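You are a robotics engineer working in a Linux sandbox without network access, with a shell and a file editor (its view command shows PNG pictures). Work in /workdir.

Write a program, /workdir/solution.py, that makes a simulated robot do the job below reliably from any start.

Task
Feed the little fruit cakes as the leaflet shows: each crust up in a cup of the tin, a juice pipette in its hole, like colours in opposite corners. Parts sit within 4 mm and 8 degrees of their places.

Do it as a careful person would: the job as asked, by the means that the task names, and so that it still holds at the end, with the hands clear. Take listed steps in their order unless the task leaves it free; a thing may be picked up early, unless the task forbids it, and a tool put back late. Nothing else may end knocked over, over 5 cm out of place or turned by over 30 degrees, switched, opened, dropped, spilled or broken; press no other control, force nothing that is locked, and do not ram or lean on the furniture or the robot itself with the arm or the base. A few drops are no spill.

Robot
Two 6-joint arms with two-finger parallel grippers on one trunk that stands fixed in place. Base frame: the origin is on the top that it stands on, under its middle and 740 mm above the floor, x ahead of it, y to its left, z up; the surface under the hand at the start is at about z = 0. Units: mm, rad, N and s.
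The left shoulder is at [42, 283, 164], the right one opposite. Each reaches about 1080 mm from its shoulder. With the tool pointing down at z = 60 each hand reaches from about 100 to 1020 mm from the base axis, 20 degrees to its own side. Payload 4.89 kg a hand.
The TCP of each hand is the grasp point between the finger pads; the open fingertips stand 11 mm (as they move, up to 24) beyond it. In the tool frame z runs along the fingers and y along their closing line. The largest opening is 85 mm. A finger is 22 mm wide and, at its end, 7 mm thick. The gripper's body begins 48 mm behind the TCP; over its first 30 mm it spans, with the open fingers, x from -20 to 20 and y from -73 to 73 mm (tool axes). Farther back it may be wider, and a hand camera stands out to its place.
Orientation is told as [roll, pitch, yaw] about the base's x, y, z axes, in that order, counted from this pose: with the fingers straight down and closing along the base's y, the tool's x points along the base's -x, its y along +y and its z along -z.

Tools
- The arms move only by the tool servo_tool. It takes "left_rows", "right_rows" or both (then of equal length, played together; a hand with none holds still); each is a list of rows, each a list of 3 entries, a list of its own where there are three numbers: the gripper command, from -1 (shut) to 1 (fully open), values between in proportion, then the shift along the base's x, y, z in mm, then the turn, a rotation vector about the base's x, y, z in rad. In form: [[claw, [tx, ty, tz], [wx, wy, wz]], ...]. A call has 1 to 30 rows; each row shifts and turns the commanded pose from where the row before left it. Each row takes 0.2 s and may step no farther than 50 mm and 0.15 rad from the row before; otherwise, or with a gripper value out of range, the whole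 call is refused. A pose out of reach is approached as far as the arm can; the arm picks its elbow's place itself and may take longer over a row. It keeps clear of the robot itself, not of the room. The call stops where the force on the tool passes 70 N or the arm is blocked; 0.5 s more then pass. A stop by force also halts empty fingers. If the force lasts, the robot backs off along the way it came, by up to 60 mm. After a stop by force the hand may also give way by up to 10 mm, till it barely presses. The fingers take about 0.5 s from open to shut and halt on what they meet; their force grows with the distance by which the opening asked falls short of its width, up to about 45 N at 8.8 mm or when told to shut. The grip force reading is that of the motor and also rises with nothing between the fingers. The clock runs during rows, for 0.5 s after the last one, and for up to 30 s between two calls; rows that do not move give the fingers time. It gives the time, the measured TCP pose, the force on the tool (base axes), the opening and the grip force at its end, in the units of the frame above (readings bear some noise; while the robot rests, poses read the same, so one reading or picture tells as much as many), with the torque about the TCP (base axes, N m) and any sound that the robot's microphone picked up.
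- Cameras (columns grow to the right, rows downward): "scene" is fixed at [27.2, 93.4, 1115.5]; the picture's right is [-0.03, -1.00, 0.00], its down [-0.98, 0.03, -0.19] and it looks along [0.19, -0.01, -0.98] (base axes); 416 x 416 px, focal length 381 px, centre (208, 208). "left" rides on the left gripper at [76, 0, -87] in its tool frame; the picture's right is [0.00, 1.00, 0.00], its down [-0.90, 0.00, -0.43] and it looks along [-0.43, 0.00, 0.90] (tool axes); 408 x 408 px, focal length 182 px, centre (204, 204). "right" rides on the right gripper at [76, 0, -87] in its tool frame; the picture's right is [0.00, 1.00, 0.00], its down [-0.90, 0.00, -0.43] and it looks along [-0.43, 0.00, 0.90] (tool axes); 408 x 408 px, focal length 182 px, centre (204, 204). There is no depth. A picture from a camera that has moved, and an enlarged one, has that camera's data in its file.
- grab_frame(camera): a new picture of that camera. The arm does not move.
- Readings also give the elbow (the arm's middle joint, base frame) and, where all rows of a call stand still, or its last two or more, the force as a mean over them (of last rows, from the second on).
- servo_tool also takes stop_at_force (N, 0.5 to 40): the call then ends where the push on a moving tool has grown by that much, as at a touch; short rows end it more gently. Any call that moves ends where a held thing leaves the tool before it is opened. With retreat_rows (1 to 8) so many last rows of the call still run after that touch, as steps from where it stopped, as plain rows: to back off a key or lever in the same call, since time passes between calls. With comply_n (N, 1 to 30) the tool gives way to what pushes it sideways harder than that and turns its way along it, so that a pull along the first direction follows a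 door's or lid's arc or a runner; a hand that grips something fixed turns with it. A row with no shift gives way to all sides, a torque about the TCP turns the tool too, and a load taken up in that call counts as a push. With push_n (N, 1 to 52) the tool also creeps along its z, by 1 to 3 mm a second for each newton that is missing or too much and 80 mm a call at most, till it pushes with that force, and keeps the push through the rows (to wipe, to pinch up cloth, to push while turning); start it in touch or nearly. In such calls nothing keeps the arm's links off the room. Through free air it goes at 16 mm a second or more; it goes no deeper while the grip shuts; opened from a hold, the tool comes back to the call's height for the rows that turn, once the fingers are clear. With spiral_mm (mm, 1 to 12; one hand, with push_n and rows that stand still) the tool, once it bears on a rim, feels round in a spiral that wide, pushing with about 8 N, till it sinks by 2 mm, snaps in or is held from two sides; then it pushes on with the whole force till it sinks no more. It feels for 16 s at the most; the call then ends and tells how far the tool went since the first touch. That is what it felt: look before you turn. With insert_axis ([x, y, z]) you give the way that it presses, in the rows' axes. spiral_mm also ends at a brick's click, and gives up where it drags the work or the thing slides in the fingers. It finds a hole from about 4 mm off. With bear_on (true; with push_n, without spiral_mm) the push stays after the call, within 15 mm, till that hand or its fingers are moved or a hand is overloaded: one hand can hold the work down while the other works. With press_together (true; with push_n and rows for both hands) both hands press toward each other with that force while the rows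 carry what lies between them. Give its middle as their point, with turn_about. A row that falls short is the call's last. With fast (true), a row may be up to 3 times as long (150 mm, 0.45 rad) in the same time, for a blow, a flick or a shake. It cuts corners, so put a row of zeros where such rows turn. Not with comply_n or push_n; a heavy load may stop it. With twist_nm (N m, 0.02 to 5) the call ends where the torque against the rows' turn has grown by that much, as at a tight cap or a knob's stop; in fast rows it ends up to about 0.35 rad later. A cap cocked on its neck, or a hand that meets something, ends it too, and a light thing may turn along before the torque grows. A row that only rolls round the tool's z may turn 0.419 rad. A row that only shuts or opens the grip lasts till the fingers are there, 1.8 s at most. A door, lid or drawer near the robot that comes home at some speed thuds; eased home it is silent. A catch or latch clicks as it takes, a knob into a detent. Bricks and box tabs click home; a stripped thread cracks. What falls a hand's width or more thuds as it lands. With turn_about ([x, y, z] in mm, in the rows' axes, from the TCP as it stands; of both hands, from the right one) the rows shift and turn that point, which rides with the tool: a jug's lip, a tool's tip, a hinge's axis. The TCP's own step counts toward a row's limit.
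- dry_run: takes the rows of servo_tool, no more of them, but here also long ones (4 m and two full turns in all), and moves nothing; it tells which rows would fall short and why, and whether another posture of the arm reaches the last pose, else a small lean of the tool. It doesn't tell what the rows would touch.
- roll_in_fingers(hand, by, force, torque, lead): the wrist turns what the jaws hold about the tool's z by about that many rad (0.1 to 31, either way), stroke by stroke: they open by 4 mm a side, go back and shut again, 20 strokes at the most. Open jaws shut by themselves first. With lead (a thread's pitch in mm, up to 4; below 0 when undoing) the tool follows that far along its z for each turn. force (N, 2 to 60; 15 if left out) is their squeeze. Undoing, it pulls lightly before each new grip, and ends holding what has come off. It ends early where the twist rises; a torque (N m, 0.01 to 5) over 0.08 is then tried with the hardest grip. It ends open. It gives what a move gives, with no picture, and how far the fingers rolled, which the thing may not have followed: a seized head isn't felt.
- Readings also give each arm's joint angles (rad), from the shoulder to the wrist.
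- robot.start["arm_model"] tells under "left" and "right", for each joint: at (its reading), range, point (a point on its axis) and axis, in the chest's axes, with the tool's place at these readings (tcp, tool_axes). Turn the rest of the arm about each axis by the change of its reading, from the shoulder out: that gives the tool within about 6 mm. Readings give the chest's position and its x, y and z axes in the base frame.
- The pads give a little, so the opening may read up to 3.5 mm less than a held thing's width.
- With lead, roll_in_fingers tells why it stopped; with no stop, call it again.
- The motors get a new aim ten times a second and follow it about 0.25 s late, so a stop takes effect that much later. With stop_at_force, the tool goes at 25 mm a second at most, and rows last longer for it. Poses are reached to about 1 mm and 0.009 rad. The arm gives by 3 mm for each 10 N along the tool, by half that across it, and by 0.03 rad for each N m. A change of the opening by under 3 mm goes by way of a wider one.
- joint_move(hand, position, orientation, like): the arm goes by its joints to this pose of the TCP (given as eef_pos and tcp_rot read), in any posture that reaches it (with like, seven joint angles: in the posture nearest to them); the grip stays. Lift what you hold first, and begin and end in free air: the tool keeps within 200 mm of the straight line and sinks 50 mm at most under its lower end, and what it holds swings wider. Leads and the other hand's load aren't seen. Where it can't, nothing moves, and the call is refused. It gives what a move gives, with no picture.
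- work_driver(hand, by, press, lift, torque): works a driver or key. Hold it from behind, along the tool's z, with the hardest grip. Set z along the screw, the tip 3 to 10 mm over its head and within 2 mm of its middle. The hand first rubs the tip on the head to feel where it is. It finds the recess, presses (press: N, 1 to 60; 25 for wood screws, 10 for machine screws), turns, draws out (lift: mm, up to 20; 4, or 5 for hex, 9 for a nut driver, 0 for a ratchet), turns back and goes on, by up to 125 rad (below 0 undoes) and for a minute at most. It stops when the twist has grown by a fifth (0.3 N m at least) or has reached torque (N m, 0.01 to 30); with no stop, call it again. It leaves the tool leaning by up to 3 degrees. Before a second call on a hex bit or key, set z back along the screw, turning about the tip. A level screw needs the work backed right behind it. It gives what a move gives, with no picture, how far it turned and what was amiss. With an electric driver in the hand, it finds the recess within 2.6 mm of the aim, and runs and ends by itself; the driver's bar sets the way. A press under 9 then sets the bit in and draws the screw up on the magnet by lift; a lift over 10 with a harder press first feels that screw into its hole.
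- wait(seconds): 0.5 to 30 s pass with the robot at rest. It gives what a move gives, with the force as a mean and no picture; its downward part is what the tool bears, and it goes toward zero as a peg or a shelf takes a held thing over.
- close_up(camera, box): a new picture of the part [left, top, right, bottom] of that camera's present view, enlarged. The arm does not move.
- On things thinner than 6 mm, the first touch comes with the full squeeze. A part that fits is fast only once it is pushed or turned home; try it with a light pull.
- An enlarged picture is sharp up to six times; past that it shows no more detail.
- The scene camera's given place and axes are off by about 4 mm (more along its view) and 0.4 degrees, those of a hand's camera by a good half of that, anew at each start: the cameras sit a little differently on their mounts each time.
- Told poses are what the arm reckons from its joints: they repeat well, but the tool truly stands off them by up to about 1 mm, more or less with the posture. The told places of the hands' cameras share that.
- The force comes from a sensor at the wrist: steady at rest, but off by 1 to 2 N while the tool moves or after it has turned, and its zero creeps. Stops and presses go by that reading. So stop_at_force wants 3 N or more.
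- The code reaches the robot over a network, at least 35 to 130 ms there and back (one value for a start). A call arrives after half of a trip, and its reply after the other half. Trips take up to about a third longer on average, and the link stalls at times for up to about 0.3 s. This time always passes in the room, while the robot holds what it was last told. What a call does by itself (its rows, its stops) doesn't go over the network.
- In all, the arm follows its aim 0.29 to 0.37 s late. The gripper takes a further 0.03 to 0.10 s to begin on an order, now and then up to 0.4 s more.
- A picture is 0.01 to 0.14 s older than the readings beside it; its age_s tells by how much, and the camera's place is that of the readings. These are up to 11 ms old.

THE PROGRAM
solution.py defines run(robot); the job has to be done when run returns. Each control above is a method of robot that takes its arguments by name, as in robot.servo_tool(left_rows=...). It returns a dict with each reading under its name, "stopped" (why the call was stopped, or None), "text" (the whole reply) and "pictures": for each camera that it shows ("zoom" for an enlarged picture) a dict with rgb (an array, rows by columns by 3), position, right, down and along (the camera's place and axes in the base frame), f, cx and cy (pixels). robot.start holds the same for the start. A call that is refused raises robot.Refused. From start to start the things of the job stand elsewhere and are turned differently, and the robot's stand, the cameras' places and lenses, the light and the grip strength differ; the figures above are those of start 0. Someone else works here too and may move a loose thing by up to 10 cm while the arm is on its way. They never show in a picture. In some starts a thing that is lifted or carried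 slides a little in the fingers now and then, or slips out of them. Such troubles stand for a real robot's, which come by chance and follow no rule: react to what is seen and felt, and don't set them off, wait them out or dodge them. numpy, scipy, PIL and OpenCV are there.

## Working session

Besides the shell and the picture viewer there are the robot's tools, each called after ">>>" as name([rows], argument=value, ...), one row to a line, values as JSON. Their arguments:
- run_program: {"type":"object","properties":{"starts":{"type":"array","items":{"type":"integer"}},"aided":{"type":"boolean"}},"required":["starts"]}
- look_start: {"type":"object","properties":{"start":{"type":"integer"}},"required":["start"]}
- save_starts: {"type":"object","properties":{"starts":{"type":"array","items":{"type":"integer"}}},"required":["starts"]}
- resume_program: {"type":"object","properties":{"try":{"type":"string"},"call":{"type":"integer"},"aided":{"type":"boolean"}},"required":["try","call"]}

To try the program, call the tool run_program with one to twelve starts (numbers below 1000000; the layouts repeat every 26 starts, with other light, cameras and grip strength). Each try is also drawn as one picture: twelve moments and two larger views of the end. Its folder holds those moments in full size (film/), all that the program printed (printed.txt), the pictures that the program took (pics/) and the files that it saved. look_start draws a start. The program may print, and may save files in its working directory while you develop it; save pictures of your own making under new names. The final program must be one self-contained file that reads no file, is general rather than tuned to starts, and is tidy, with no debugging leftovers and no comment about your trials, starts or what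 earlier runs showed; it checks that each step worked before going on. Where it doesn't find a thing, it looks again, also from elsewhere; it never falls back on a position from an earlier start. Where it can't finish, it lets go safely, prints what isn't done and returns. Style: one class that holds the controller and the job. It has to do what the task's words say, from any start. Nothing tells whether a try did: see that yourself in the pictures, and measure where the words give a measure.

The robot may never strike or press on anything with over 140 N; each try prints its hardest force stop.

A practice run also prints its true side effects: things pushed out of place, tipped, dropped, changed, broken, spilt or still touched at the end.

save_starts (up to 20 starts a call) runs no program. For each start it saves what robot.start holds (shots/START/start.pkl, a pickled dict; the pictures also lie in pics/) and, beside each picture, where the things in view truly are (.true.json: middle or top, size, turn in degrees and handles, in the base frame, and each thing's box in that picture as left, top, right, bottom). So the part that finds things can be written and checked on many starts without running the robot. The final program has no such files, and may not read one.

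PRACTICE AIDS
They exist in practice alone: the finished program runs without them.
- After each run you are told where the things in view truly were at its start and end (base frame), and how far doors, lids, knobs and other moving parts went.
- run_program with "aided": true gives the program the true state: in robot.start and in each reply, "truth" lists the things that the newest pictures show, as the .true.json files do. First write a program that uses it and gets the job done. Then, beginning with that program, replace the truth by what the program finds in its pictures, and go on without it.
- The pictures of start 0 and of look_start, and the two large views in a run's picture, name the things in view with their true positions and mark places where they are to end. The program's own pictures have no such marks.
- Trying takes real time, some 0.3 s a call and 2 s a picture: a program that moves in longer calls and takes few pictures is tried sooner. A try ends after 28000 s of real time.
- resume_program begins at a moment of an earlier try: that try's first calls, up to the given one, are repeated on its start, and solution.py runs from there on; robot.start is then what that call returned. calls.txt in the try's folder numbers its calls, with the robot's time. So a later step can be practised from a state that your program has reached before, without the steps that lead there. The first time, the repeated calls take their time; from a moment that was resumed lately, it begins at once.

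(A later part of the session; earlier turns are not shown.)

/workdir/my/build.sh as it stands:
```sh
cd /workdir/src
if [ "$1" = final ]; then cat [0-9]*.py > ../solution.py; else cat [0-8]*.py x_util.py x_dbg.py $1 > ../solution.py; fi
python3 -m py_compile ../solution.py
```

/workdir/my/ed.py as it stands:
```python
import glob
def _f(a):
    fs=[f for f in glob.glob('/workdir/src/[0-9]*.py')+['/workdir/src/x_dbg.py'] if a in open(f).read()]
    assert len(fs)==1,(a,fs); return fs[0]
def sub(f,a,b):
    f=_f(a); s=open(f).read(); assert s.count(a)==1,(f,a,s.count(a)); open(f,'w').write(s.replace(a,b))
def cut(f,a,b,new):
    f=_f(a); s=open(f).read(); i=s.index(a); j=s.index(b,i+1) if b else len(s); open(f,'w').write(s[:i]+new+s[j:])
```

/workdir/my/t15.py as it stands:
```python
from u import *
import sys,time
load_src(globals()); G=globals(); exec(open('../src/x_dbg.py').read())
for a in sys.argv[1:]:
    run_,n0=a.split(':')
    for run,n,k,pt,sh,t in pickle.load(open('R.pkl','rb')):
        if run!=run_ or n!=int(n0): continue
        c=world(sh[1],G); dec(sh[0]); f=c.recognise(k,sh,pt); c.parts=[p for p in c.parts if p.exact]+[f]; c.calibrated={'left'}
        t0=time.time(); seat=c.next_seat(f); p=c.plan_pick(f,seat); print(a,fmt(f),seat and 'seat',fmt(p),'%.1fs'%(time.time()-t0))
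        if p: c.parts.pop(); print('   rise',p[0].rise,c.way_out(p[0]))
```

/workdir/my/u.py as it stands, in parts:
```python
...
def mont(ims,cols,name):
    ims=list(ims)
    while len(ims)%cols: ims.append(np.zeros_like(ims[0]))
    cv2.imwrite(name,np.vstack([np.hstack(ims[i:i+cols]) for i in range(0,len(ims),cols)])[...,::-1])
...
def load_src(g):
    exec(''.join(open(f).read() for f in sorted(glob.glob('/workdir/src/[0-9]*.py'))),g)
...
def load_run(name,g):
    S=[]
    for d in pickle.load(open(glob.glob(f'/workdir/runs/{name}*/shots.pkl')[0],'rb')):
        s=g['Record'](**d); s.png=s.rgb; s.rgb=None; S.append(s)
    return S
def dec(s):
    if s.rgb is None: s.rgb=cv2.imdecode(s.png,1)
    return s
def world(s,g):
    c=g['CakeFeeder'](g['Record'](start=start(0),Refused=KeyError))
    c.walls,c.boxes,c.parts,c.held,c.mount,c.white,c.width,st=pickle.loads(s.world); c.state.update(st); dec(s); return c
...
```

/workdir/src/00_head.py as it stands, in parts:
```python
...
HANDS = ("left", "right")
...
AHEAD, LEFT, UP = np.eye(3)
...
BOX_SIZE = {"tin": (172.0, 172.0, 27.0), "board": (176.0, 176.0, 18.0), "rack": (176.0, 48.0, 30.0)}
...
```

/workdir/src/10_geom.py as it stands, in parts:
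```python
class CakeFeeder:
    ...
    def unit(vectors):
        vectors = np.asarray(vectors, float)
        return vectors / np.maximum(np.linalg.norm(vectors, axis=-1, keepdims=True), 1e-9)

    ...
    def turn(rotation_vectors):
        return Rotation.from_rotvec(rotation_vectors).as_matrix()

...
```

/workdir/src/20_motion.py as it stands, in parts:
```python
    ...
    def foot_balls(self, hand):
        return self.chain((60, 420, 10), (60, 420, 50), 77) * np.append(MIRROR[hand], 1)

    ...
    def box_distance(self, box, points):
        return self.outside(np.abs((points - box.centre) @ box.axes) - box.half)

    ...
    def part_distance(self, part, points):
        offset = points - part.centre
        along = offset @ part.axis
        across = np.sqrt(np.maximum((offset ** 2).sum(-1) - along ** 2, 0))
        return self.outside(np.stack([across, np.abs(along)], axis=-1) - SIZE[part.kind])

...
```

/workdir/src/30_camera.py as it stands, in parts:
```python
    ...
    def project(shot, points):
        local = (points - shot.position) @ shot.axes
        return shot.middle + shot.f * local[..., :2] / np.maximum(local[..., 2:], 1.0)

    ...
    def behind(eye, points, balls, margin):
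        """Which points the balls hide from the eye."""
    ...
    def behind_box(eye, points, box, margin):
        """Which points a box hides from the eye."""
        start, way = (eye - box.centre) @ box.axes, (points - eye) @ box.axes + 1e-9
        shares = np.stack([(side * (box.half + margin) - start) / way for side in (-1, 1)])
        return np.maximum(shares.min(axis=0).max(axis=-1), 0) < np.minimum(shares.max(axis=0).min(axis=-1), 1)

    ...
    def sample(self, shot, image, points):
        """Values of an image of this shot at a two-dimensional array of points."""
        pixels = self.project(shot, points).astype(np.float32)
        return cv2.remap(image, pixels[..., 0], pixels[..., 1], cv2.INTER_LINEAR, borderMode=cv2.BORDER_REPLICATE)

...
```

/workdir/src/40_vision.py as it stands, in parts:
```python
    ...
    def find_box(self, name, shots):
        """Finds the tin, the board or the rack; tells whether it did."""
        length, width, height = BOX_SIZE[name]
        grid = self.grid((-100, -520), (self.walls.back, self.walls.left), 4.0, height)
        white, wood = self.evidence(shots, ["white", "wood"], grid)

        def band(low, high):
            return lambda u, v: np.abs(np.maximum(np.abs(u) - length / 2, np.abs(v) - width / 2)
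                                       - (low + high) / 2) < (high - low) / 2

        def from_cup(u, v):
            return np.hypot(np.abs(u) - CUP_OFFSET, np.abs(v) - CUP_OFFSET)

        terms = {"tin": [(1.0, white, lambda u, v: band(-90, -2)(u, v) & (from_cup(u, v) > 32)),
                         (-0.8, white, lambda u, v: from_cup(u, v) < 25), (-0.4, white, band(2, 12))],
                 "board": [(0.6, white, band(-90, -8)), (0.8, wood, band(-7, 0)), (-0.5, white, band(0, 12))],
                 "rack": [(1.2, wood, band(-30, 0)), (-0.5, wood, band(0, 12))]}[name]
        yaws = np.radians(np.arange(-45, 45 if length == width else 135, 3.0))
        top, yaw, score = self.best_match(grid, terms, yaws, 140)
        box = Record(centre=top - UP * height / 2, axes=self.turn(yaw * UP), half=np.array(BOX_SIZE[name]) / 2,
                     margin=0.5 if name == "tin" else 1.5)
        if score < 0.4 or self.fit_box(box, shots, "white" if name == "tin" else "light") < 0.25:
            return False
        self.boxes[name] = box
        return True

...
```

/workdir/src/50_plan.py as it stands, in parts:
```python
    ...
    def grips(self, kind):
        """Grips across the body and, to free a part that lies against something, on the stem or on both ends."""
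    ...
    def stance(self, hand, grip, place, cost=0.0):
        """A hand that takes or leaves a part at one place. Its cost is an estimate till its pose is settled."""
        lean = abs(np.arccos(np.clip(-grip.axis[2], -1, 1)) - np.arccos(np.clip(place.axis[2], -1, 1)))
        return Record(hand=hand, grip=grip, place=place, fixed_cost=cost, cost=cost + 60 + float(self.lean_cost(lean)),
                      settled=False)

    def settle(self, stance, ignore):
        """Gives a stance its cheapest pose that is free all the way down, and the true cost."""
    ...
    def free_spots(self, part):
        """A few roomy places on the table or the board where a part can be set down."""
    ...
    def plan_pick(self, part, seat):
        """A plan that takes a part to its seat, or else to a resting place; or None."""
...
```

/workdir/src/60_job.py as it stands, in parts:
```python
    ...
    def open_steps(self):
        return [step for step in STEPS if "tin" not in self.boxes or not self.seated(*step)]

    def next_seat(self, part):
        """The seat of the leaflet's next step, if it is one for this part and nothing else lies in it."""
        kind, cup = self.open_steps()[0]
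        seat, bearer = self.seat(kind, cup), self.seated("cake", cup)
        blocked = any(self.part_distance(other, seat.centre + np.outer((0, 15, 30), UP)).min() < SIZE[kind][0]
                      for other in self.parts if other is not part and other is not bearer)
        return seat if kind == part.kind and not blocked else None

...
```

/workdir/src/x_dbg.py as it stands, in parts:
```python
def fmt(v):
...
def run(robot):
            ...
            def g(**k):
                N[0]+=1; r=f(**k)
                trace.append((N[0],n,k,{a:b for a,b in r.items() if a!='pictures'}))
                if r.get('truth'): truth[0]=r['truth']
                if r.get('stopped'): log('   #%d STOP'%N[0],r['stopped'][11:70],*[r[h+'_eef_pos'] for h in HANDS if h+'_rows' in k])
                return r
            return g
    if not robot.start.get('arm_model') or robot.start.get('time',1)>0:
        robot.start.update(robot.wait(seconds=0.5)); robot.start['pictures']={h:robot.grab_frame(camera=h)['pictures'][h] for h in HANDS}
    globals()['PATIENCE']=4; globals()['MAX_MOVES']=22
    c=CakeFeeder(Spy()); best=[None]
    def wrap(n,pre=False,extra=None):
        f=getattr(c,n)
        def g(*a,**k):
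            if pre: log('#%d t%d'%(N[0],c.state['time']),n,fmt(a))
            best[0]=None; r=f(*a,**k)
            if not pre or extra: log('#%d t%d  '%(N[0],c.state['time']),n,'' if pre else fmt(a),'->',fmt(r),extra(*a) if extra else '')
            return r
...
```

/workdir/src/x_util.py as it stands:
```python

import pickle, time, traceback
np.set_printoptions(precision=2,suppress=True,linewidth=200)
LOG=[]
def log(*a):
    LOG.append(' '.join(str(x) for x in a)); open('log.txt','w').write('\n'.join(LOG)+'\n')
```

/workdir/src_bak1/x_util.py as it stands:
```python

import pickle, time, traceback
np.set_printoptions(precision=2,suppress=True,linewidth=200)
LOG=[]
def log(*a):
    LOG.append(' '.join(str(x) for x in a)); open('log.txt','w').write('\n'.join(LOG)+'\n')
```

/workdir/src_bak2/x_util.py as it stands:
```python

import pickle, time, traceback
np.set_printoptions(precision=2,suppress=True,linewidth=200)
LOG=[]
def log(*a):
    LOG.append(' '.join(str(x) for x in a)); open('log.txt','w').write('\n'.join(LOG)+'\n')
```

View /tmp/a.png

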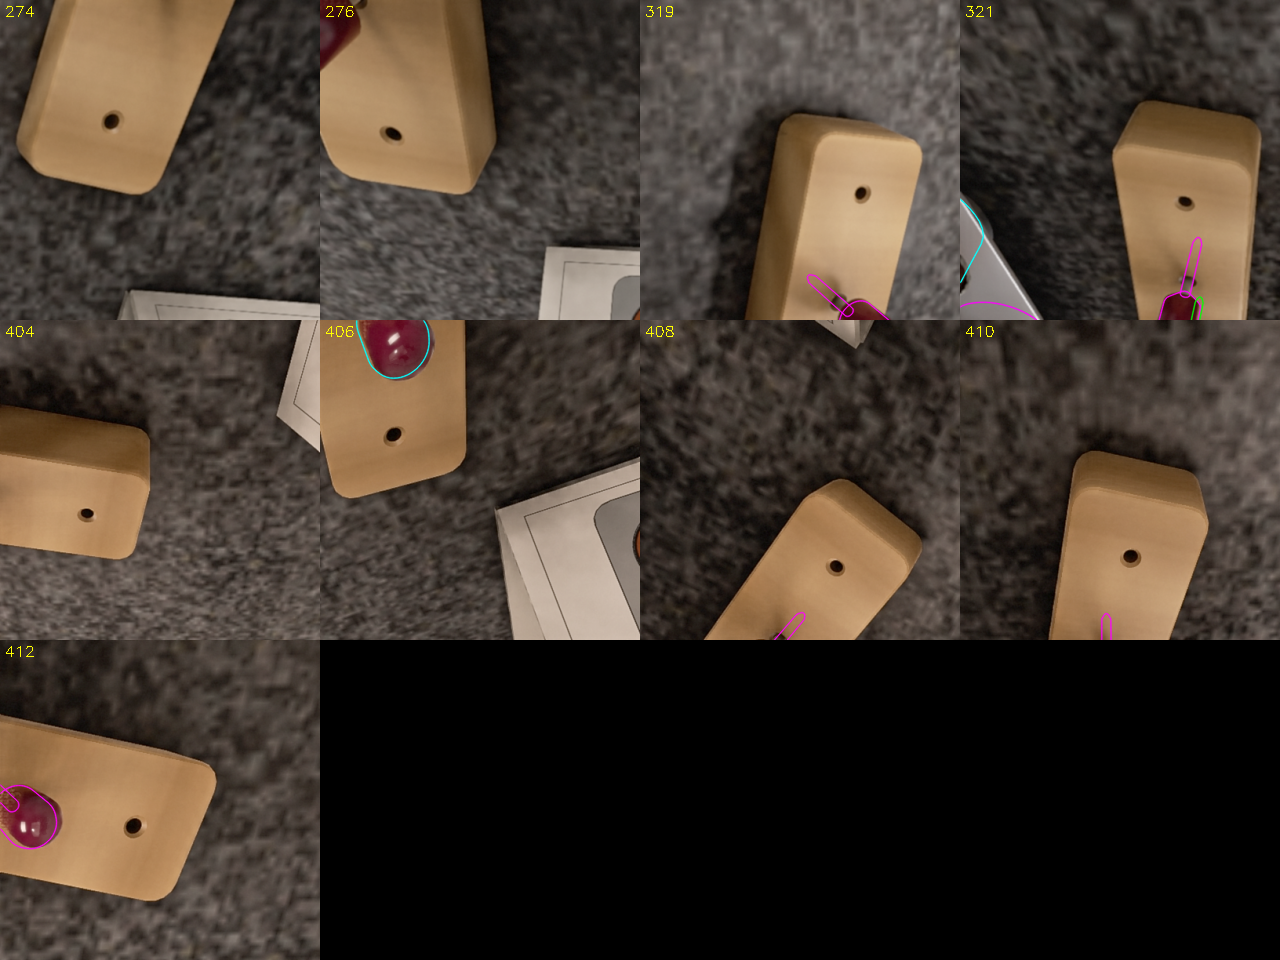

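```bash
cd /workdir/my && cat > wh.py <<'EOF'
import pickle,sys,numpy as np
T=pickle.load(open(f'/workdir/runs/{sys.argv[1]}/trace.pkl','rb')); seen=[]
for n,name,k,r in T:
    for t in r.get('truth') or []:
        if sys.argv[2] in t['name'] and n>=int(sys.argv[3]):
            c=np.round(t['centre'])
            if not any(np.linalg.norm(c-s)<3 for s in seen): seen.append(c); print(n,name,c,t.get('tilt'))
    if n>=int(sys.argv[3]) and 'thud' in r.get('text',''): print(n,[l for l in r['text'].split('\n') if 'thud' in l])
EOF
python3 wh.py 024_start30 apple 226 | head -20
cat > t16.py <<'EOF'
from u import *
import sys,time
load_src(globals()); G=globals(); exec(open('../src/x_dbg.py').read())
S=load_run('024_start50',G); s=[s for s in S if s.n==602][0]; c=world(s,G); c.calibrated={'left'}
f=[p for p in c.parts if p.kind=='apple' and p.centre[2]<40][0]; f.exact=True
print(fmt(f),c.walls,{k:fmt(b) for k,b in c.boxes.items()})
seat=c.next_seat(f); print(seat); p=c.plan_pick(f,seat); print(fmt(p))
picks=[c.stance(h,g,f,g.cost) for h in HANDS for g in c.grips('apple')]
for st in picks:
    if st.cost<np.inf: c.settle(st,f)
print([fmt(s) for s in sorted(picks,key=lambda s:s.cost)[:5] if s.cost<np.inf])
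print(c.free_spots(f))
EOF
python3 t16.py
```

```text
226 close_up [183. -41.   7.] 90
229 servo_tool [183. -41. 142.] 89
230 servo_tool [ 98. 368.   9.] 93
230 ['heard: thud, thud']
231 servo_tool [ 96. 370.   7.] 90
235 grab_frame [249. 108.  55.] 0
apple(403.5 344.3 25.4|0.82 0.57 0.00 q0.75) namespace(back=np.float64(754.0), left=np.float64(670.0)) {'tin': 'box(319.2 73.4 12.1)', 'board': 'box(324.8 305.8 -12.4)', 'rack': 'box(307.0 -94.9 15.2)', 'leaflet': 'box(579.4 88.0 0.0)'}
namespace(kind='apple', centre=array([368.76,  41.47,  55.  ]), axis=array([0., 0., 1.]), seat=(1, -1), cost=0)
None
[]
[(array([318.39, 276.54,  18.  ]), np.float64(48.75587837073482)), (array([ 500., -240.,    0.]), np.float64(86.89854466794145)), (array([ 600., -220.,    0.]), np.float64(97.52198235392643)), (array([540., 420.,   0.]), np.float64(98.6685461689685)), (array([ 440., -320.,    0.]), np.float64(98.82632035060618)), (array([460., 480.,   0.]), np.float64(103.30737932408505)), (array([ 320., -360.,    0.]), np.float64(104.07635365448505))]
```

```bash
cd /workdir/my && cat > e20.py <<'EOF'
from ed import *
sub('', """        box = Record(centre=top - UP * height / 2, axes=self.turn(yaw * UP), half=np.array(BOX_SIZE[name]) / 2,
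                     margin=0.5 if name == "tin" else 1.5)
""", """        half = np.array(BOX_SIZE[name]) / 2
        box = Record(centre=top - half[2] * UP, axes=self.turn(yaw * UP), half=half, margin=0.5)
""")
EOF
python3 e20.py; sed -i "s/c.calibrated={'left'}$/c.calibrated={'left'}; c.boxes['board'].margin=0.5/" t16.py; python3 t16.py | cut -c1-400; python3 t15.py 021_start50:281
```

```text
apple(403.5 344.3 25.4|0.82 0.57 0.00 q0.75) namespace(back=np.float64(754.0), left=np.float64(670.0)) {'tin': 'box(319.2 73.4 12.1)', 'board': 'box(324.8 305.8 -12.4)', 'rack': 'box(307.0 -94.9 15.2)', 'leaflet': 'box(579.4 88.0 0.0)'}
namespace(kind='apple', centre=array([368.76,  41.47,  55.  ]), axis=array([0., 0., 1.]), seat=(1, -1), cost=0)
[<l lean44 grip-45[ 4  0 32] apple(403.5 344.3 25.4|0.82 0.57 0.00 q0.75) op35 c836> <l lean45 grip-45[ 4  0 32] apple(368.8 41.5 55.0|0.00 0.00 1.00) op35 c536>]
['<l lean0 grip-90[23  0 20] apple(403.5 344.3 25.4|0.82 0.57 0.00 q0.75) op35 c463>', '<l lean0 grip-90[ 9  0 20] apple(403.5 344.3 25.4|0.82 0.57 0.00 q0.75) op35 c464>', '<l lean14 grip-75[ 8  0 24] apple(403.5 344.3 25.4|0.82 0.57 0.00 q0.75) op35 c545>', '<l lean15 grip-105[22  0 16] apple(403.5 344.3 25.4|0.82 0.57 0.00 q0.75) op35 c559>', '<r lean0 grip-90[ 9  0 20] apple(403.5 344.3 25.4|0
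[(array([318.39, 276.54,  18.  ]), np.float64(48.75587837073482)), (array([ 500., -240.,    0.]), np.float64(86.89854466794145)), (array([ 600., -220.,    0.]), np.float64(97.52198235392643)), (array([540., 420.,   0.]), np.float64(98.6685461689685)), (array([ 440., -320.,    0.]), np.float64(98.82632035060618)), (array([460., 480.,   0.]), np.float64(103.30737932408505)), (array([ 320., -360.,   
021_start50:281 apple(53.6 26.4 7.4|1.00 -0.10 0.00 q0.67) seat None 3.4s
```

```bash
cd /workdir/my && nproc && cat > t17.py <<'EOF'
import os; os.environ['OMP_NUM_THREADS']='1'; os.environ['OPENBLAS_NUM_THREADS']='1'
from u import *
import sys,time
from multiprocessing import Pool
load_src(globals()); G=globals(); exec(open('../src/x_dbg.py').read())
def job(run):
    S=load_run(run,G); rs=np.random.default_rng(abs(hash(run))%1000); out=[]
    # world when the first pipette is still in the rack and four cakes are seated
    for s in S:
        c=world(s,G)
        if len(c.parts)==8 and 'tin' in c.boxes and len(c.open_steps())==4: break
    for it in range(int(sys.argv[1])):
        c=world(s,G); c.calibrated={'left'}
        for b in ('board','rack'): c.boxes[b].margin=0.5
        f=[p for p in c.parts if p.kind=='apple'][rs.integers(2)]
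        while True:
            a=rs.uniform(0,7); ax=np.array([np.cos(a),np.sin(a),0]); org=f.centre if rs.random()<.6 else c.boxes['tin'].centre
            p=np.append(org[:2]+rs.normal(0,90,2),7.4); where='table'
            for nme in ('board','rack','tin'):
                b=c.boxes[nme]
                if c.box_distance(b,np.array([p+17*ax,p])).max()<-3: p[2]=7.4+2*b.half[2]; where=nme
            pts=p+np.outer([-33,-20,-10,0,7,17,26],ax); r=np.array([2,2,2,2,7.3,7.3,7.3])
            if any((c.box_distance(b,pts)-r).min()<0 for b in c.boxes.values()): continue
            if any((c.part_distance(o,pts)-r).min()<0 for o in c.parts if o is not f): continue
            fixed=np.vstack([c.trunk_balls]+[c.foot_balls(h) for h in HANDS])
            if (cdist(pts,fixed[:,:3])-fixed[:,3]).min()<7 or p[0]<-30: continue
            if c.behind_box(np.array([0,0,100.]),p[None],c.boxes['leaflet'],0).any(): continue
            break
        f.centre,f.axis=p,ax
        pl=c.plan_pick(f,c.next_seat(f))
        near={k:int((c.box_distance(b,pts)-r).min()) for k,b in c.boxes.items()}; near['part']=int(min((c.part_distance(o,pts)-r).min() for o in c.parts if o is not f))
        out.append((run,where,pl is not None,fmt(f),{k:v for k,v in near.items() if v<40}))
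    return out
runs=[os.path.basename(p) for p in glob.glob('/workdir/runs/023_start*')]
R=sum(Pool(4).map(job,runs),[])
for w in ('table','board','rack','tin'): print(w,sum(r[2] for r in R if r[1]==w),'/',sum(r[1]==w for r in R))
for r in R:
    if not r[2]: print(*r)
EOF
timeout 570 python3 t17.py 16 | cut -c1-170
```

```text
2
table 160 / 168
board 2 / 2
rack 14 / 14
tin 6 / 8
023_start60 table False apple(69.0 -307.7 7.4|-0.87 0.49 0.00 q0.90) {}
023_start52 table False apple(335.0 9.2 7.4|-0.73 -0.68 0.00 q0.75) {'tin': 7, 'rack': 2, 'part': 18}
023_start59 table False apple(68.9 -312.6 7.4|-0.80 0.61 0.00 q0.92) {}
023_start62 table False apple(445.6 -143.5 7.4|0.21 0.98 0.00 q0.88) {'leaflet': 0}
023_start64 table False apple(219.6 195.2 7.4|-0.46 -0.89 0.00 q0.90) {'tin': 7, 'part': 25}
023_start64 table False apple(208.5 129.5 7.4|-0.43 -0.90 0.00 q0.92) {'tin': 5, 'part': 25}
023_start58 tin False apple(390.7 -31.5 34.4|-0.99 0.12 0.00 q0.92) {'tin': 0, 'part': 1}
023_start58 table False apple(484.1 -148.3 7.4|0.97 -0.26 0.00 q0.92) {'leaflet': 10, 'tin': 34, 'rack': 32}
023_start54 table False apple(267.8 -195.1 7.4|0.94 0.35 0.00 q0.82) {'rack': 0, 'part': 17}
023_start63 tin False apple(285.3 78.1 34.4|0.16 -0.99 0.00 q0.87) {'tin': 0, 'part': 2}
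```

```bash
cd /workdir && sed -i "s/globals()\['PATIENCE'\]=4; globals()\['MAX_MOVES'\]=22/globals()['PATIENCE']=8; globals()['MAX_MOVES']=40/" src/x_dbg.py && bash my/build.sh && ls runs/023_start52
```

```text
calls.txt
film
film.png
log.txt
pics
printed.txt
shots.pkl
solution.py
trace.pkl
```

>>> run_program(starts=[65,66,68,69,70,71,72,73,74,75,76,77])

```text
start 65: the program ran to its end; ended at 381 s after 247 calls; force stops 0; side effects: none; picture: runs/025_start65/film.png
truly, at the start (base frame, mm): four cup tin middle [153.0, 93.0, 14.0], turned -87.0 degrees; little fruit cake middle [346.0, 155.0, 25.0], turned 77.0 degrees; apple juice pipette middle [247.0, -101.0, 37.0], turned -78.0 degrees; little fruit cake middle [287.0, 261.0, 43.0], turned 82.0 degrees; grape juice pipette middle [291.0, -91.0, 37.0], turned -78.0 degrees; little fruit cake middle [290.0, 387.0, 43.0], turned 28.0 degrees; apple juice pipette middle [376.0, -71.0, 37.0], turned -78.0 degrees; little fruit cake middle [385.0, 24.0, 25.0], turned -47.0 degrees; grape juice pipette middle [333.0, -82.0, 37.0], turned -78.0 degrees; cake feeding leaflet middle [583.0, 58.0, 133.0], turned -102.0 degrees; cooling board middle [240.0, 338.0, 9.0], turned -123.0 degrees; pipette rack middle [313.0, -86.0, 15.0], turned -78.0 degrees
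truly, at the end (base frame, mm): four cup tin middle [153.0, 93.0, 14.0], turned -87.0 degrees; little fruit cake middle [192.0, 136.0, 27.0], turned 62.0 degrees; apple juice pipette middle [107.0, 131.0, 55.0], turned -77.0 degrees; little fruit cake middle [114.0, 48.0, 27.0], turned -8.0 degrees; grape juice pipette middle [192.0, 137.0, 55.0], turned -62.0 degrees; little fruit cake middle [108.0, 131.0, 27.0], turned 28.0 degrees; apple juice pipette middle [196.0, 52.0, 55.0], turned -78.0 degrees; little fruit cake middle [197.0, 52.0, 27.0], turned -62.0 degrees; grape juice pipette middle [113.0, 47.0, 55.0], turned -92.0 degrees
Done: four cakes in the tin, each with its pipette.

start 66: the program ran to its end; ended at 461 s after 281 calls; force stops 0; side effects: none; picture: runs/025_start66/film.png
truly, at the start (base frame, mm): four cup tin middle [354.0, 133.0, 14.0], turned -171.0 degrees; little fruit cake middle [222.0, 480.0, 26.0], turned 39.0 degrees; apple juice pipette middle [284.0, -61.0, 37.0], turned -78.0 degrees; little fruit cake middle [154.0, 281.0, 25.0], turned -116.0 degrees; grape juice pipette middle [327.0, -52.0, 37.0], turned -78.0 degrees; little fruit cake middle [204.0, 114.0, 25.0], turned 86.0 degrees; apple juice pipette middle [413.0, -32.0, 37.0], turned -78.0 degrees; little fruit cake middle [210.0, 191.0, 25.0], turned -88.0 degrees; grape juice pipette middle [370.0, -42.0, 37.0], turned -78.0 degrees; cake feeding leaflet middle [606.0, 96.0, 133.0], turned -89.0 degrees; cooling board middle [356.0, 350.0, 9.0], turned -90.0 degrees; pipette rack middle [349.0, -46.0, 15.0], turned -78.0 degrees
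truly, at the end (base frame, mm): four cup tin middle [354.0, 133.0, 14.0], turned -171.0 degrees; little fruit cake middle [306.0, 167.0, 27.0], turned 63.0 degrees; apple juice pipette middle [404.0, 97.0, 55.0], turned -48.0 degrees; little fruit cake middle [319.0, 83.0, 27.0], turned 139.0 degrees; grape juice pipette middle [319.0, 82.0, 55.0], turned -63.0 degrees; little fruit cake middle [403.0, 98.0, 27.0], turned 101.0 degrees; apple juice pipette middle [306.0, 167.0, 55.0], turned -62.0 degrees; little fruit cake middle [389.0, 181.0, 27.0], turned -74.0 degrees; grape juice pipette middle [389.0, 181.0, 55.0], turned -47.0 degrees
Done: four cakes in the tin, each with its pipette.

start 68: the program ran to its end; ended at 382 s after 251 calls; force stops 0; side effects: none; picture: runs/025_start68/film.png
truly, at the start (base frame, mm): four cup tin middle [244.0, 71.0, 14.0], turned 81.0 degrees; little fruit cake middle [421.0, 209.0, 43.0], turned -175.0 degrees; little fruit cake middle [178.0, 211.0, 25.0], turned 178.0 degrees; grape juice pipette middle [325.0, -95.0, 37.0], turned -114.0 degrees; little fruit cake middle [306.0, 224.0, 43.0], turned -73.0 degrees; apple juice pipette middle [406.0, -131.0, 37.0], turned -114.0 degrees; little fruit cake middle [393.0, 116.0, 25.0], turned -60.0 degrees; grape juice pipette middle [365.0, -113.0, 37.0], turned -114.0 degrees; cake feeding leaflet middle [593.0, 156.0, 133.0], turned -97.0 degrees; pipette rack middle [346.0, -104.0, 15.0], turned -114.0 degrees; cooling board middle [332.0, 286.0, 9.0], turned -89.0 degrees
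truly, at the end (base frame, mm): four cup tin middle [244.0, 71.0, 14.0], turned 81.0 degrees; little fruit cake middle [196.0, 36.0, 27.0], turned 139.0 degrees; apple juice pipette middle [208.0, 120.0, 55.0], turned -102.0 degrees; little fruit cake middle [209.0, 120.0, 27.0], turned 163.0 degrees; grape juice pipette middle [293.0, 105.0, 55.0], turned -100.0 degrees; little fruit cake middle [293.0, 105.0, 27.0], turned -88.0 degrees; apple juice pipette middle [278.0, 22.0, 55.0], turned -116.0 degrees; little fruit cake middle [279.0, 22.0, 27.0], turned -76.0 degrees; grape juice pipette middle [196.0, 36.0, 55.0], turned -114.0 degrees
Done: four cakes in the tin, each with its pipette.

start 69: the program ran to its end; ended at 388 s after 249 calls; force stops 0; side effects: none; picture: runs/025_start69/film.png
truly, at the start (base frame, mm): four cup tin middle [326.0, 71.0, 14.0], turned 94.0 degrees; little fruit cake middle [251.0, 346.0, 43.0], turned 106.0 degrees; little fruit cake middle [243.0, 214.0, 33.0], turned 89.0 degrees; little fruit cake middle [390.0, 276.0, 43.0], turned 81.0 degrees; apple juice pipette middle [332.0, -90.0, 37.0], turned -75.0 degrees; little fruit cake middle [366.0, 436.0, 25.0], turned 20.0 degrees; cake feeding leaflet middle [594.0, 130.0, 133.0], turned -88.0 degrees; cooling board middle [337.0, 304.0, 9.0], turned -73.0 degrees
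truly, at the end (base frame, mm): four cup tin middle [326.0, 71.0, 14.0], turned 94.0 degrees; little fruit cake middle [286.0, 26.0, 27.0], turned 46.0 degrees; apple juice pipette middle [370.0, 31.0, 55.0], turned -44.0 degrees; little fruit cake middle [371.0, 31.0, 27.0], turned 161.0 degrees; grape juice pipette middle [287.0, 26.0, 55.0], turned -59.0 degrees; little fruit cake middle [365.0, 115.0, 27.0], turned 51.0 degrees; apple juice pipette middle [281.0, 111.0, 55.0], turned -60.0 degrees; little fruit cake middle [281.0, 111.0, 27.0], turned -24.0 degrees; grape juice pipette middle [365.0, 115.0, 55.0], turned -44.0 degrees
Done: four cakes in the tin, each with its pipette.

start 70: the program ran to its end; ended at 432 s after 279 calls; force stops 0; side effects: none; picture: runs/025_start70/film.png
truly, at the start (base frame, mm): four cup tin middle [187.0, 76.0, 14.0], turned -79.0 degrees; little fruit cake middle [438.0, 347.0, 26.0], turned 96.0 degrees; apple juice pipette middle [224.0, -124.0, 37.0], turned -71.0 degrees; little fruit cake middle [368.0, 155.0, 25.0], turned 91.0 degrees; grape juice pipette middle [265.0, -109.0, 37.0], turned -71.0 degrees; little fruit cake middle [228.0, 412.0, 25.0], turned 32.0 degrees; apple juice pipette middle [348.0, -79.0, 37.0], turned -71.0 degrees; little fruit cake middle [172.0, 321.0, 25.0], turned 135.0 degrees; grape juice pipette middle [307.0, -95.0, 37.0], turned -71.0 degrees; cake feeding leaflet middle [568.0, 238.0, 133.0], turned -87.0 degrees; cooling board middle [315.0, 285.0, 9.0], turned -90.0 degrees
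truly, at the end (base frame, mm): four cup tin middle [187.0, 76.0, 14.0], turned -79.0 degrees; little fruit cake middle [137.0, 108.0, 27.0], turned 24.0 degrees; apple juice pipette middle [138.0, 108.0, 55.0], turned -54.0 degrees; little fruit cake middle [237.0, 44.0, 27.0], turned 61.0 degrees; grape juice pipette middle [153.0, 25.0, 55.0], turned -71.0 degrees; little fruit cake middle [153.0, 25.0, 27.0], turned 92.0 degrees; apple juice pipette middle [236.0, 44.0, 55.0], turned -70.0 degrees; little fruit cake middle [219.0, 124.0, 27.0], turned 135.0 degrees; grape juice pipette middle [220.0, 124.0, 55.0], turned -56.0 degrees
Done: four cakes in the tin, each with its pipette.

start 71: the program ran to its end; ended at 416 s after 264 calls; force stops 0; side effects: none; picture: runs/025_start71/film.png
truly, at the start (base frame, mm): four cup tin middle [265.0, 25.0, 14.0], turned -90.0 degrees; little fruit cake middle [145.0, 212.0, 25.0], turned -57.0 degrees; apple juice pipette middle [157.0, -184.0, 37.0], turned -62.0 degrees; little fruit cake middle [107.0, 61.0, 25.0], turned -24.0 degrees; grape juice pipette middle [196.0, -163.0, 37.0], turned -62.0 degrees; apple juice pipette middle [273.0, -120.0, 37.0], turned -62.0 degrees; little fruit cake middle [268.0, 164.0, 43.0], turned -128.0 degrees; grape juice pipette middle [235.0, -142.0, 37.0], turned -62.0 degrees; cake feeding leaflet middle [500.0, 172.0, 133.0], turned -89.0 degrees; pipette rack middle [216.0, -152.0, 15.0], turned -62.0 degrees; cooling board middle [265.0, 235.0, 9.0], turned -90.0 degrees
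truly, at the end (base frame, mm): four cup tin middle [265.0, 25.0, 14.0], turned -90.0 degrees; little fruit cake middle [222.0, -17.0, 27.0], turned 3.0 degrees; apple juice pipette middle [306.0, -17.0, 55.0], turned -63.0 degrees; little fruit cake middle [307.0, 67.0, 27.0], turned 6.0 degrees; grape juice pipette middle [222.0, -17.0, 55.0], turned -47.0 degrees; little fruit cake middle [223.0, 67.0, 27.0], turned 131.0 degrees; apple juice pipette middle [223.0, 67.0, 55.0], turned -47.0 degrees; little fruit cake middle [306.0, -17.0, 27.0], turned -144.0 degrees; grape juice pipette middle [307.0, 66.0, 55.0], turned -47.0 degrees
Done: four cakes in the tin, each with its pipette.

start 72: the program ran to its end; ended at 482 s after 306 calls; force stops 0; side effects: none; picture: runs/025_start72/film.png
truly, at the start (base frame, mm): four cup tin middle [315.0, 75.0, 14.0], turned -90.0 degrees; little fruit cake middle [357.0, 421.0, 25.0], turned -59.0 degrees; apple juice pipette middle [297.0, -87.0, 37.0], turned -105.0 degrees; little fruit cake middle [366.0, 231.0, 43.0], turned 60.0 degrees; grape juice pipette middle [340.0, -98.0, 37.0], turned -105.0 degrees; apple juice pipette middle [426.0, -119.0, 37.0], turned -105.0 degrees; little fruit cake middle [443.0, 278.0, 26.0], turned -103.0 degrees; grape juice pipette middle [383.0, -109.0, 37.0], turned -105.0 degrees; cake feeding leaflet middle [609.0, 45.0, 133.0], turned -89.0 degrees; cooling board middle [299.0, 272.0, 9.0], turned -86.0 degrees; pipette rack middle [362.0, -104.0, 15.0], turned -105.0 degrees
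truly, at the end (base frame, mm): four cup tin middle [315.0, 75.0, 14.0], turned -90.0 degrees; little fruit cake middle [272.0, 32.0, 27.0], turned -134.0 degrees; apple juice pipette middle [273.0, 117.0, 55.0], turned -90.0 degrees; little fruit cake middle [355.0, 33.0, 27.0], turned 30.0 degrees; grape juice pipette middle [356.0, 117.0, 55.0], turned -89.0 degrees; little fruit cake middle [356.0, 116.0, 27.0], turned 8.0 degrees; apple juice pipette middle [356.0, 34.0, 55.0], turned -105.0 degrees; little fruit cake middle [273.0, 117.0, 27.0], turned 96.0 degrees; grape juice pipette middle [272.0, 32.0, 55.0], turned -105.0 degrees
Done: four cakes in the tin, each with its pipette.

start 73: the program ran to its end; ended at 383 s after 249 calls; force stops 0; side effects: none; picture: runs/025_start73/film.png
truly, at the start (base frame, mm): four cup tin middle [300.0, 119.0, 14.0], turned -91.0 degrees; little fruit cake middle [251.0, 396.0, 43.0], turned 35.0 degrees; apple juice pipette middle [250.0, -19.0, 37.0], turned -116.0 degrees; little fruit cake middle [334.0, 349.0, 43.0], turned -110.0 degrees; grape juice pipette middle [290.0, -39.0, 37.0], turned -116.0 degrees; little fruit cake middle [115.0, 101.0, 25.0], turned 151.0 degrees; apple juice pipette middle [369.0, -77.0, 37.0], turned -116.0 degrees; little fruit cake middle [133.0, 262.0, 25.0], turned -58.0 degrees; grape juice pipette middle [329.0, -58.0, 37.0], turned -116.0 degrees; cake feeding leaflet middle [526.0, 133.0, 133.0], turned -86.0 degrees; cooling board middle [279.0, 323.0, 9.0], turned -94.0 degrees; pipette rack middle [310.0, -48.0, 15.0], turned -116.0 degrees
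truly, at the end (base frame, mm): four cup tin middle [300.0, 119.0, 14.0], turned -91.0 degrees; little fruit cake middle [258.0, 162.0, 27.0], turned -95.0 degrees; apple juice pipette middle [259.0, 162.0, 55.0], turned -88.0 degrees; little fruit cake middle [343.0, 161.0, 27.0], turned -140.0 degrees; grape juice pipette middle [343.0, 161.0, 55.0], turned -87.0 degrees; little fruit cake middle [342.0, 76.0, 27.0], turned -179.0 degrees; apple juice pipette middle [342.0, 76.0, 55.0], turned -102.0 degrees; little fruit cake middle [258.0, 77.0, 27.0], turned -134.0 degrees; grape juice pipette middle [257.0, 78.0, 55.0], turned -117.0 degrees
Done: four cakes in the tin, each with its pipette.

start 74: the program ran to its end; ended at 470 s after 286 calls; force stops 0; side effects: none; picture: runs/025_start74/film.png
truly, at the start (base frame, mm): four cup tin middle [270.0, 165.0, 14.0], turned -85.0 degrees; apple juice pipette middle [186.0, 7.0, 37.0], turned -101.0 degrees; little fruit cake middle [137.0, 316.0, 25.0], turned 173.0 degrees; grape juice pipette middle [230.0, -1.0, 37.0], turned -101.0 degrees; little fruit cake middle [121.0, 215.0, 25.0], turned -98.0 degrees; apple juice pipette middle [317.0, -17.0, 37.0], turned -101.0 degrees; little fruit cake middle [343.0, 464.0, 43.0], turned 54.0 degrees; grape juice pipette middle [273.0, -9.0, 37.0], turned -101.0 degrees; cake feeding leaflet middle [546.0, 205.0, 133.0], turned -88.0 degrees; cooling board middle [286.0, 402.0, 9.0], turned -92.0 degrees
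truly, at the end (base frame, mm): four cup tin middle [270.0, 165.0, 14.0], turned -85.0 degrees; little fruit cake middle [225.0, 202.0, 27.0], turned -16.0 degrees; apple juice pipette middle [225.0, 202.0, 55.0], turned -69.0 degrees; little fruit cake middle [307.0, 211.0, 27.0], turned 128.0 degrees; grape juice pipette middle [232.0, 118.0, 55.0], turned -88.0 degrees; little fruit cake middle [316.0, 127.0, 27.0], turned -144.0 degrees; apple juice pipette middle [316.0, 127.0, 55.0], turned -86.0 degrees; little fruit cake middle [232.0, 119.0, 27.0], turned -36.0 degrees; grape juice pipette middle [308.0, 211.0, 55.0], turned -71.0 degrees
Done: four cakes in the tin, each with its pipette.

start 75: the program ran to its end; ended at 457 s after 296 calls; force stops 0; side effects: none; picture: runs/025_start75/film.png
truly, at the start (base frame, mm): four cup tin middle [310.0, 62.0, 14.0], turned -92.0 degrees; little fruit cake middle [171.0, 228.0, 25.0], turned 146.0 degrees; little fruit cake middle [378.0, 230.0, 43.0], turned 23.0 degrees; little fruit cake middle [271.0, 456.0, 26.0], turned 22.0 degrees; apple juice pipette middle [404.0, -129.0, 37.0], turned -104.0 degrees; little fruit cake middle [373.0, 395.0, 25.0], turned 101.0 degrees; grape juice pipette middle [361.0, -119.0, 37.0], turned -104.0 degrees; cake feeding leaflet middle [576.0, 20.0, 133.0], turned -94.0 degrees; cooling board middle [332.0, 279.0, 9.0], turned -98.0 degrees; pipette rack middle [340.0, -114.0, 15.0], turned -104.0 degrees
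truly, at the end (base frame, mm): four cup tin middle [310.0, 62.0, 14.0], turned -92.0 degrees; little fruit cake middle [352.0, 102.0, 27.0], turned 86.0 degrees; apple juice pipette middle [269.0, 104.0, 55.0], turned -88.0 degrees; little fruit cake middle [350.0, 17.0, 27.0], turned -7.0 degrees; grape juice pipette middle [352.0, 102.0, 55.0], turned -88.0 degrees; little fruit cake middle [269.0, 105.0, 27.0], turned 2.0 degrees; apple juice pipette middle [350.0, 17.0, 55.0], turned -104.0 degrees; little fruit cake middle [266.0, 21.0, 27.0], turned 41.0 degrees; grape juice pipette middle [267.0, 21.0, 55.0], turned -104.0 degrees
Looking again: the cake slipped out of the fingers.
Done: four cakes in the tin, each with its pipette.

start 76: the program ran to its end; ended at 394 s after 258 calls; force stops 0; side effects: none; picture: runs/025_start76/film.png
truly, at the start (base frame, mm): four cup tin middle [320.0, 74.0, 14.0], turned -78.0 degrees; little fruit cake middle [266.0, 330.0, 43.0], turned -6.0 degrees; apple juice pipette middle [243.0, -112.0, 37.0], turned -75.0 degrees; little fruit cake middle [416.0, 336.0, 43.0], turned -100.0 degrees; grape juice pipette middle [285.0, -101.0, 37.0], turned -75.0 degrees; little fruit cake middle [155.0, 199.0, 25.0], turned 159.0 degrees; apple juice pipette middle [370.0, -77.0, 37.0], turned -75.0 degrees; little fruit cake middle [315.0, 436.0, 25.0], turned 178.0 degrees; grape juice pipette middle [328.0, -90.0, 37.0], turned -75.0 degrees; cake feeding leaflet middle [606.0, 89.0, 133.0], turned -89.0 degrees; cooling board middle [327.0, 308.0, 9.0], turned -103.0 degrees
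truly, at the end (base frame, mm): four cup tin middle [320.0, 74.0, 14.0], turned -78.0 degrees; little fruit cake middle [287.0, 23.0, 27.0], turned -82.0 degrees; apple juice pipette middle [369.0, 40.0, 55.0], turned -45.0 degrees; little fruit cake middle [353.0, 123.0, 27.0], turned -130.0 degrees; grape juice pipette middle [286.0, 23.0, 55.0], turned -61.0 degrees; little fruit cake middle [370.0, 40.0, 27.0], turned 144.0 degrees; apple juice pipette middle [269.0, 106.0, 55.0], turned -60.0 degrees; little fruit cake middle [269.0, 106.0, 27.0], turned 104.0 degrees; grape juice pipette middle [352.0, 123.0, 55.0], turned -46.0 degrees
Done: four cakes in the tin, each with its pipette.

start 77: the program ran to its end; ended at 493 s after 318 calls; force stops 0; side effects: none; picture: runs/025_start77/film.png
truly, at the start (base frame, mm): four cup tin middle [283.0, 63.0, 14.0], turned -93.0 degrees; little fruit cake middle [216.0, 347.0, 43.0], turned 55.0 degrees; little fruit cake middle [113.0, -22.0, 25.0], turned -49.0 degrees; little fruit cake middle [107.0, 220.0, 25.0], turned -111.0 degrees; apple juice pipette middle [335.0, -77.0, 37.0], turned -89.0 degrees; little fruit cake middle [357.0, 324.0, 43.0], turned 89.0 degrees; cake feeding leaflet middle [512.0, 106.0, 133.0], turned -94.0 degrees; cooling board middle [272.0, 279.0, 9.0], turned -96.0 degrees
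truly, at the end (base frame, mm): four cup tin middle [283.0, 63.0, 14.0], turned -93.0 degrees; little fruit cake middle [240.0, 22.0, 27.0], turned -155.0 degrees; apple juice pipette middle [245.0, 106.0, 55.0], turned -75.0 degrees; little fruit cake middle [244.0, 106.0, 27.0], turned -105.0 degrees; grape juice pipette middle [239.0, 22.0, 55.0], turned -77.0 degrees; little fruit cake middle [323.0, 18.0, 27.0], turned 159.0 degrees; apple juice pipette middle [324.0, 17.0, 55.0], turned -89.0 degrees; little fruit cake middle [327.0, 101.0, 27.0], turned 44.0 degrees; grape juice pipette middle [328.0, 101.0, 55.0], turned -52.0 degrees
Looking again: the cake slipped out of the fingers.
Done: four cakes in the tin, each with its pipette.
```

```bash
cd /workdir/my && cat > t18.py <<'EOF'
from u import *
import os
load_src(globals()); G=globals()
ims=[]
for run in sorted(os.path.basename(p) for p in glob.glob('/workdir/runs/02[35]_start*')):
    S=load_run(run,G); c=world(S[-1],G); b=c.boxes['leaflet']
    u,v=np.meshgrid(np.linspace(150,-150,226),np.linspace(212,-212,320),indexing='ij')
    P=b.centre+u[...,None]*b.axes[:,0]+v[...,None]*b.axes[:,1]
    def sc(s):
        dec(s); px=c.project(s,P[::15,::15]); ins=((px>0)&(px<s.rgb.shape[0])).all(-1)&~c.behind(s.position,P[::15,::15],s.robot,0)
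        d=b.centre-s.position
        return ins.mean()**3*s.f/np.linalg.norm(d)*abs(c.unit(d)@b.axes[:,2])
    s=max(S,key=sc); im=c.sample(s,s.rgb,P); im=np.clip(im*(235/np.percentile(im,90)),0,255).astype(np.uint8); cv2.putText(im,run[9:],(2,220),0,.5,(0,0,255),1); ims.append(im)
mont(ims,4,'/tmp/a.png')
EOF
python3 t18.py
```

```text
(no output)
```

View /tmp/a.png

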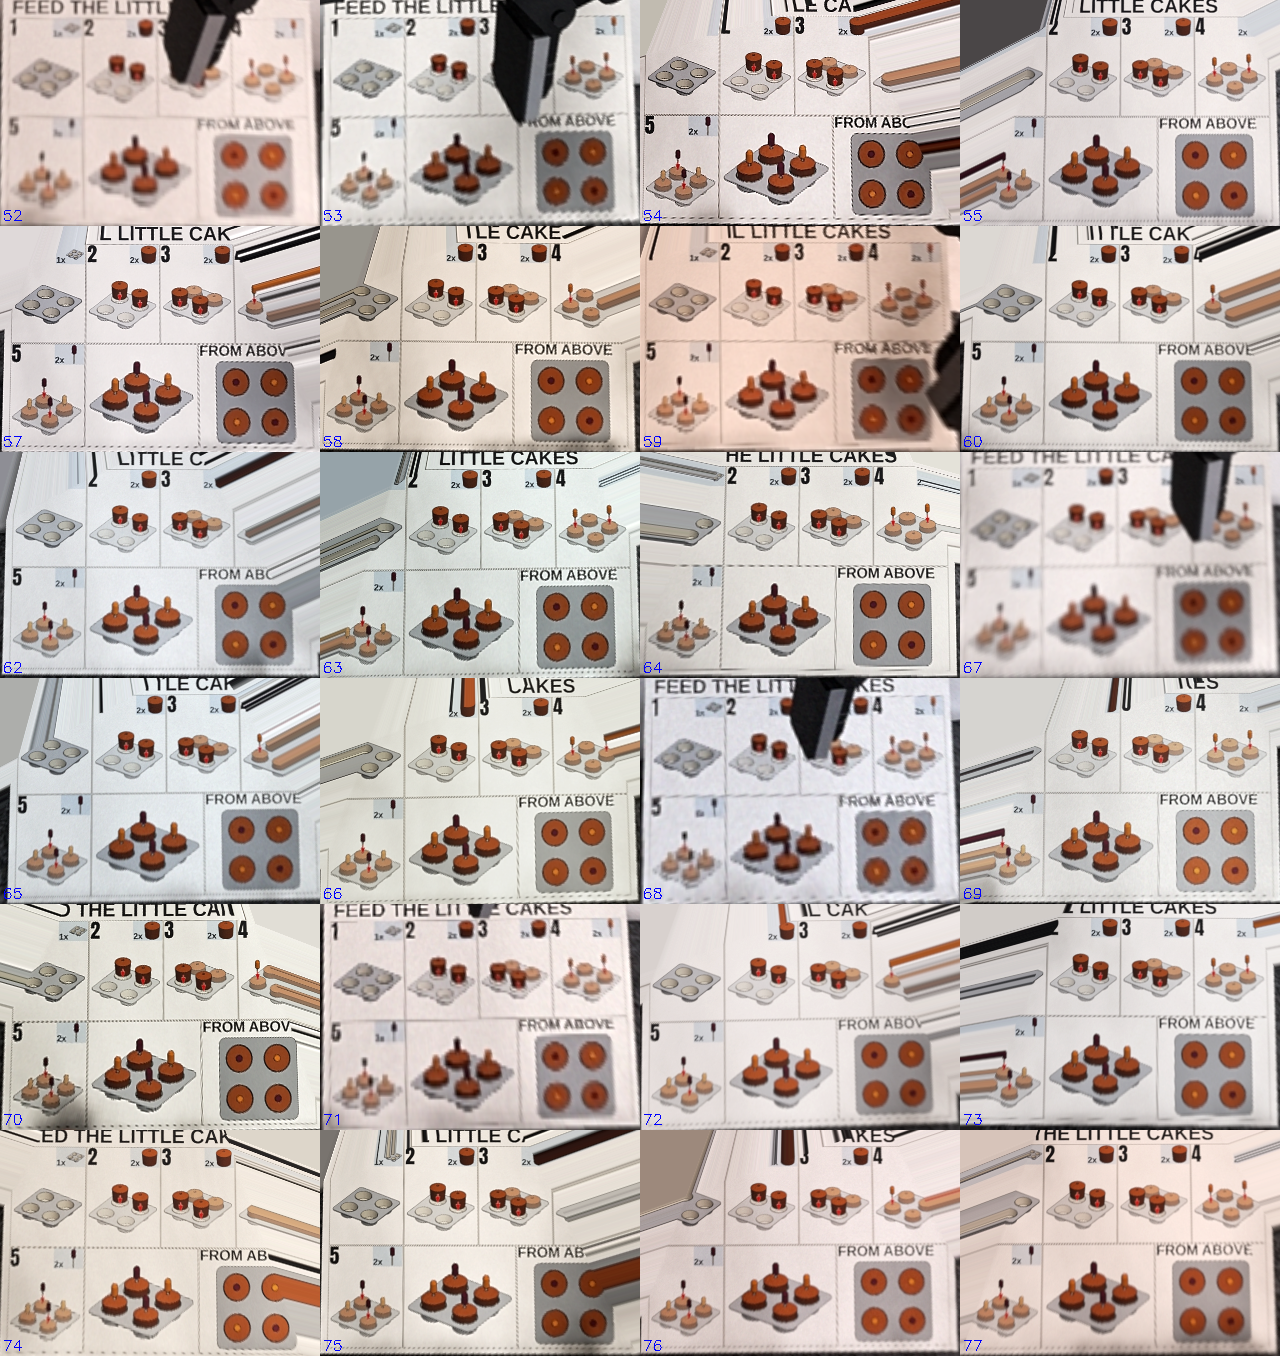

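```bash
cd /workdir && bash my/build.sh final && grep -nE "pickle|open\(|truth|debug|trial|TODO|log\(\"" solution.py | head; grep -n "^class \|^def " solution.py; grep -nE '^\s*#' solution.py | grep -v -- '-----' | cut -c1-130; md5sum solution.py
```

```text
103:class CakeFeeder:
1520:def run(robot):
22:# The left arm with all joints at zero; the right arm is its mirror image.
32:# Capsules round the links: joints before the link, both ends, radius.
45:# Tool positions with yaw and pitch: for resting, for looking over the table, and for calibrating a camera.
55:# Convex pieces of each part: colour, and rings (height along the part's axis from its middle, radius).
68:# Soft limits (none, full, full, none) of hue in degrees, saturation and brightness relative to white paper.
86:# Ways to hold a part across its diameter: height of the contact on the part's axis, its place across the pad and
87:# behind the pad's tip, and a cost.
92:# Play between the open fingers and the part, and its cost.
117:        # Until the room has been seen, the arms keep near the trunk and above anything that may stand on the table.
930:                # A cake held off its middle tends to turn; a bulb that leans to the camera hides the stem from it.
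957:            # The trunk's bracket overhangs this place: the hand may also come along its fingers.
1041:        # Ways to rest: axis, height of the middle, angle of the next grip in degrees, and moves that then remain.
1064:            # Where the fingers would meet the crust, a pipette is let go with its stem part of the way in.
1224:            # One picture doesn't tell the distance of so slim a thing: unless touch did, it has slid straight down.
34e38c3a7d8095a03ce37c2e11fda908  solution.py
```

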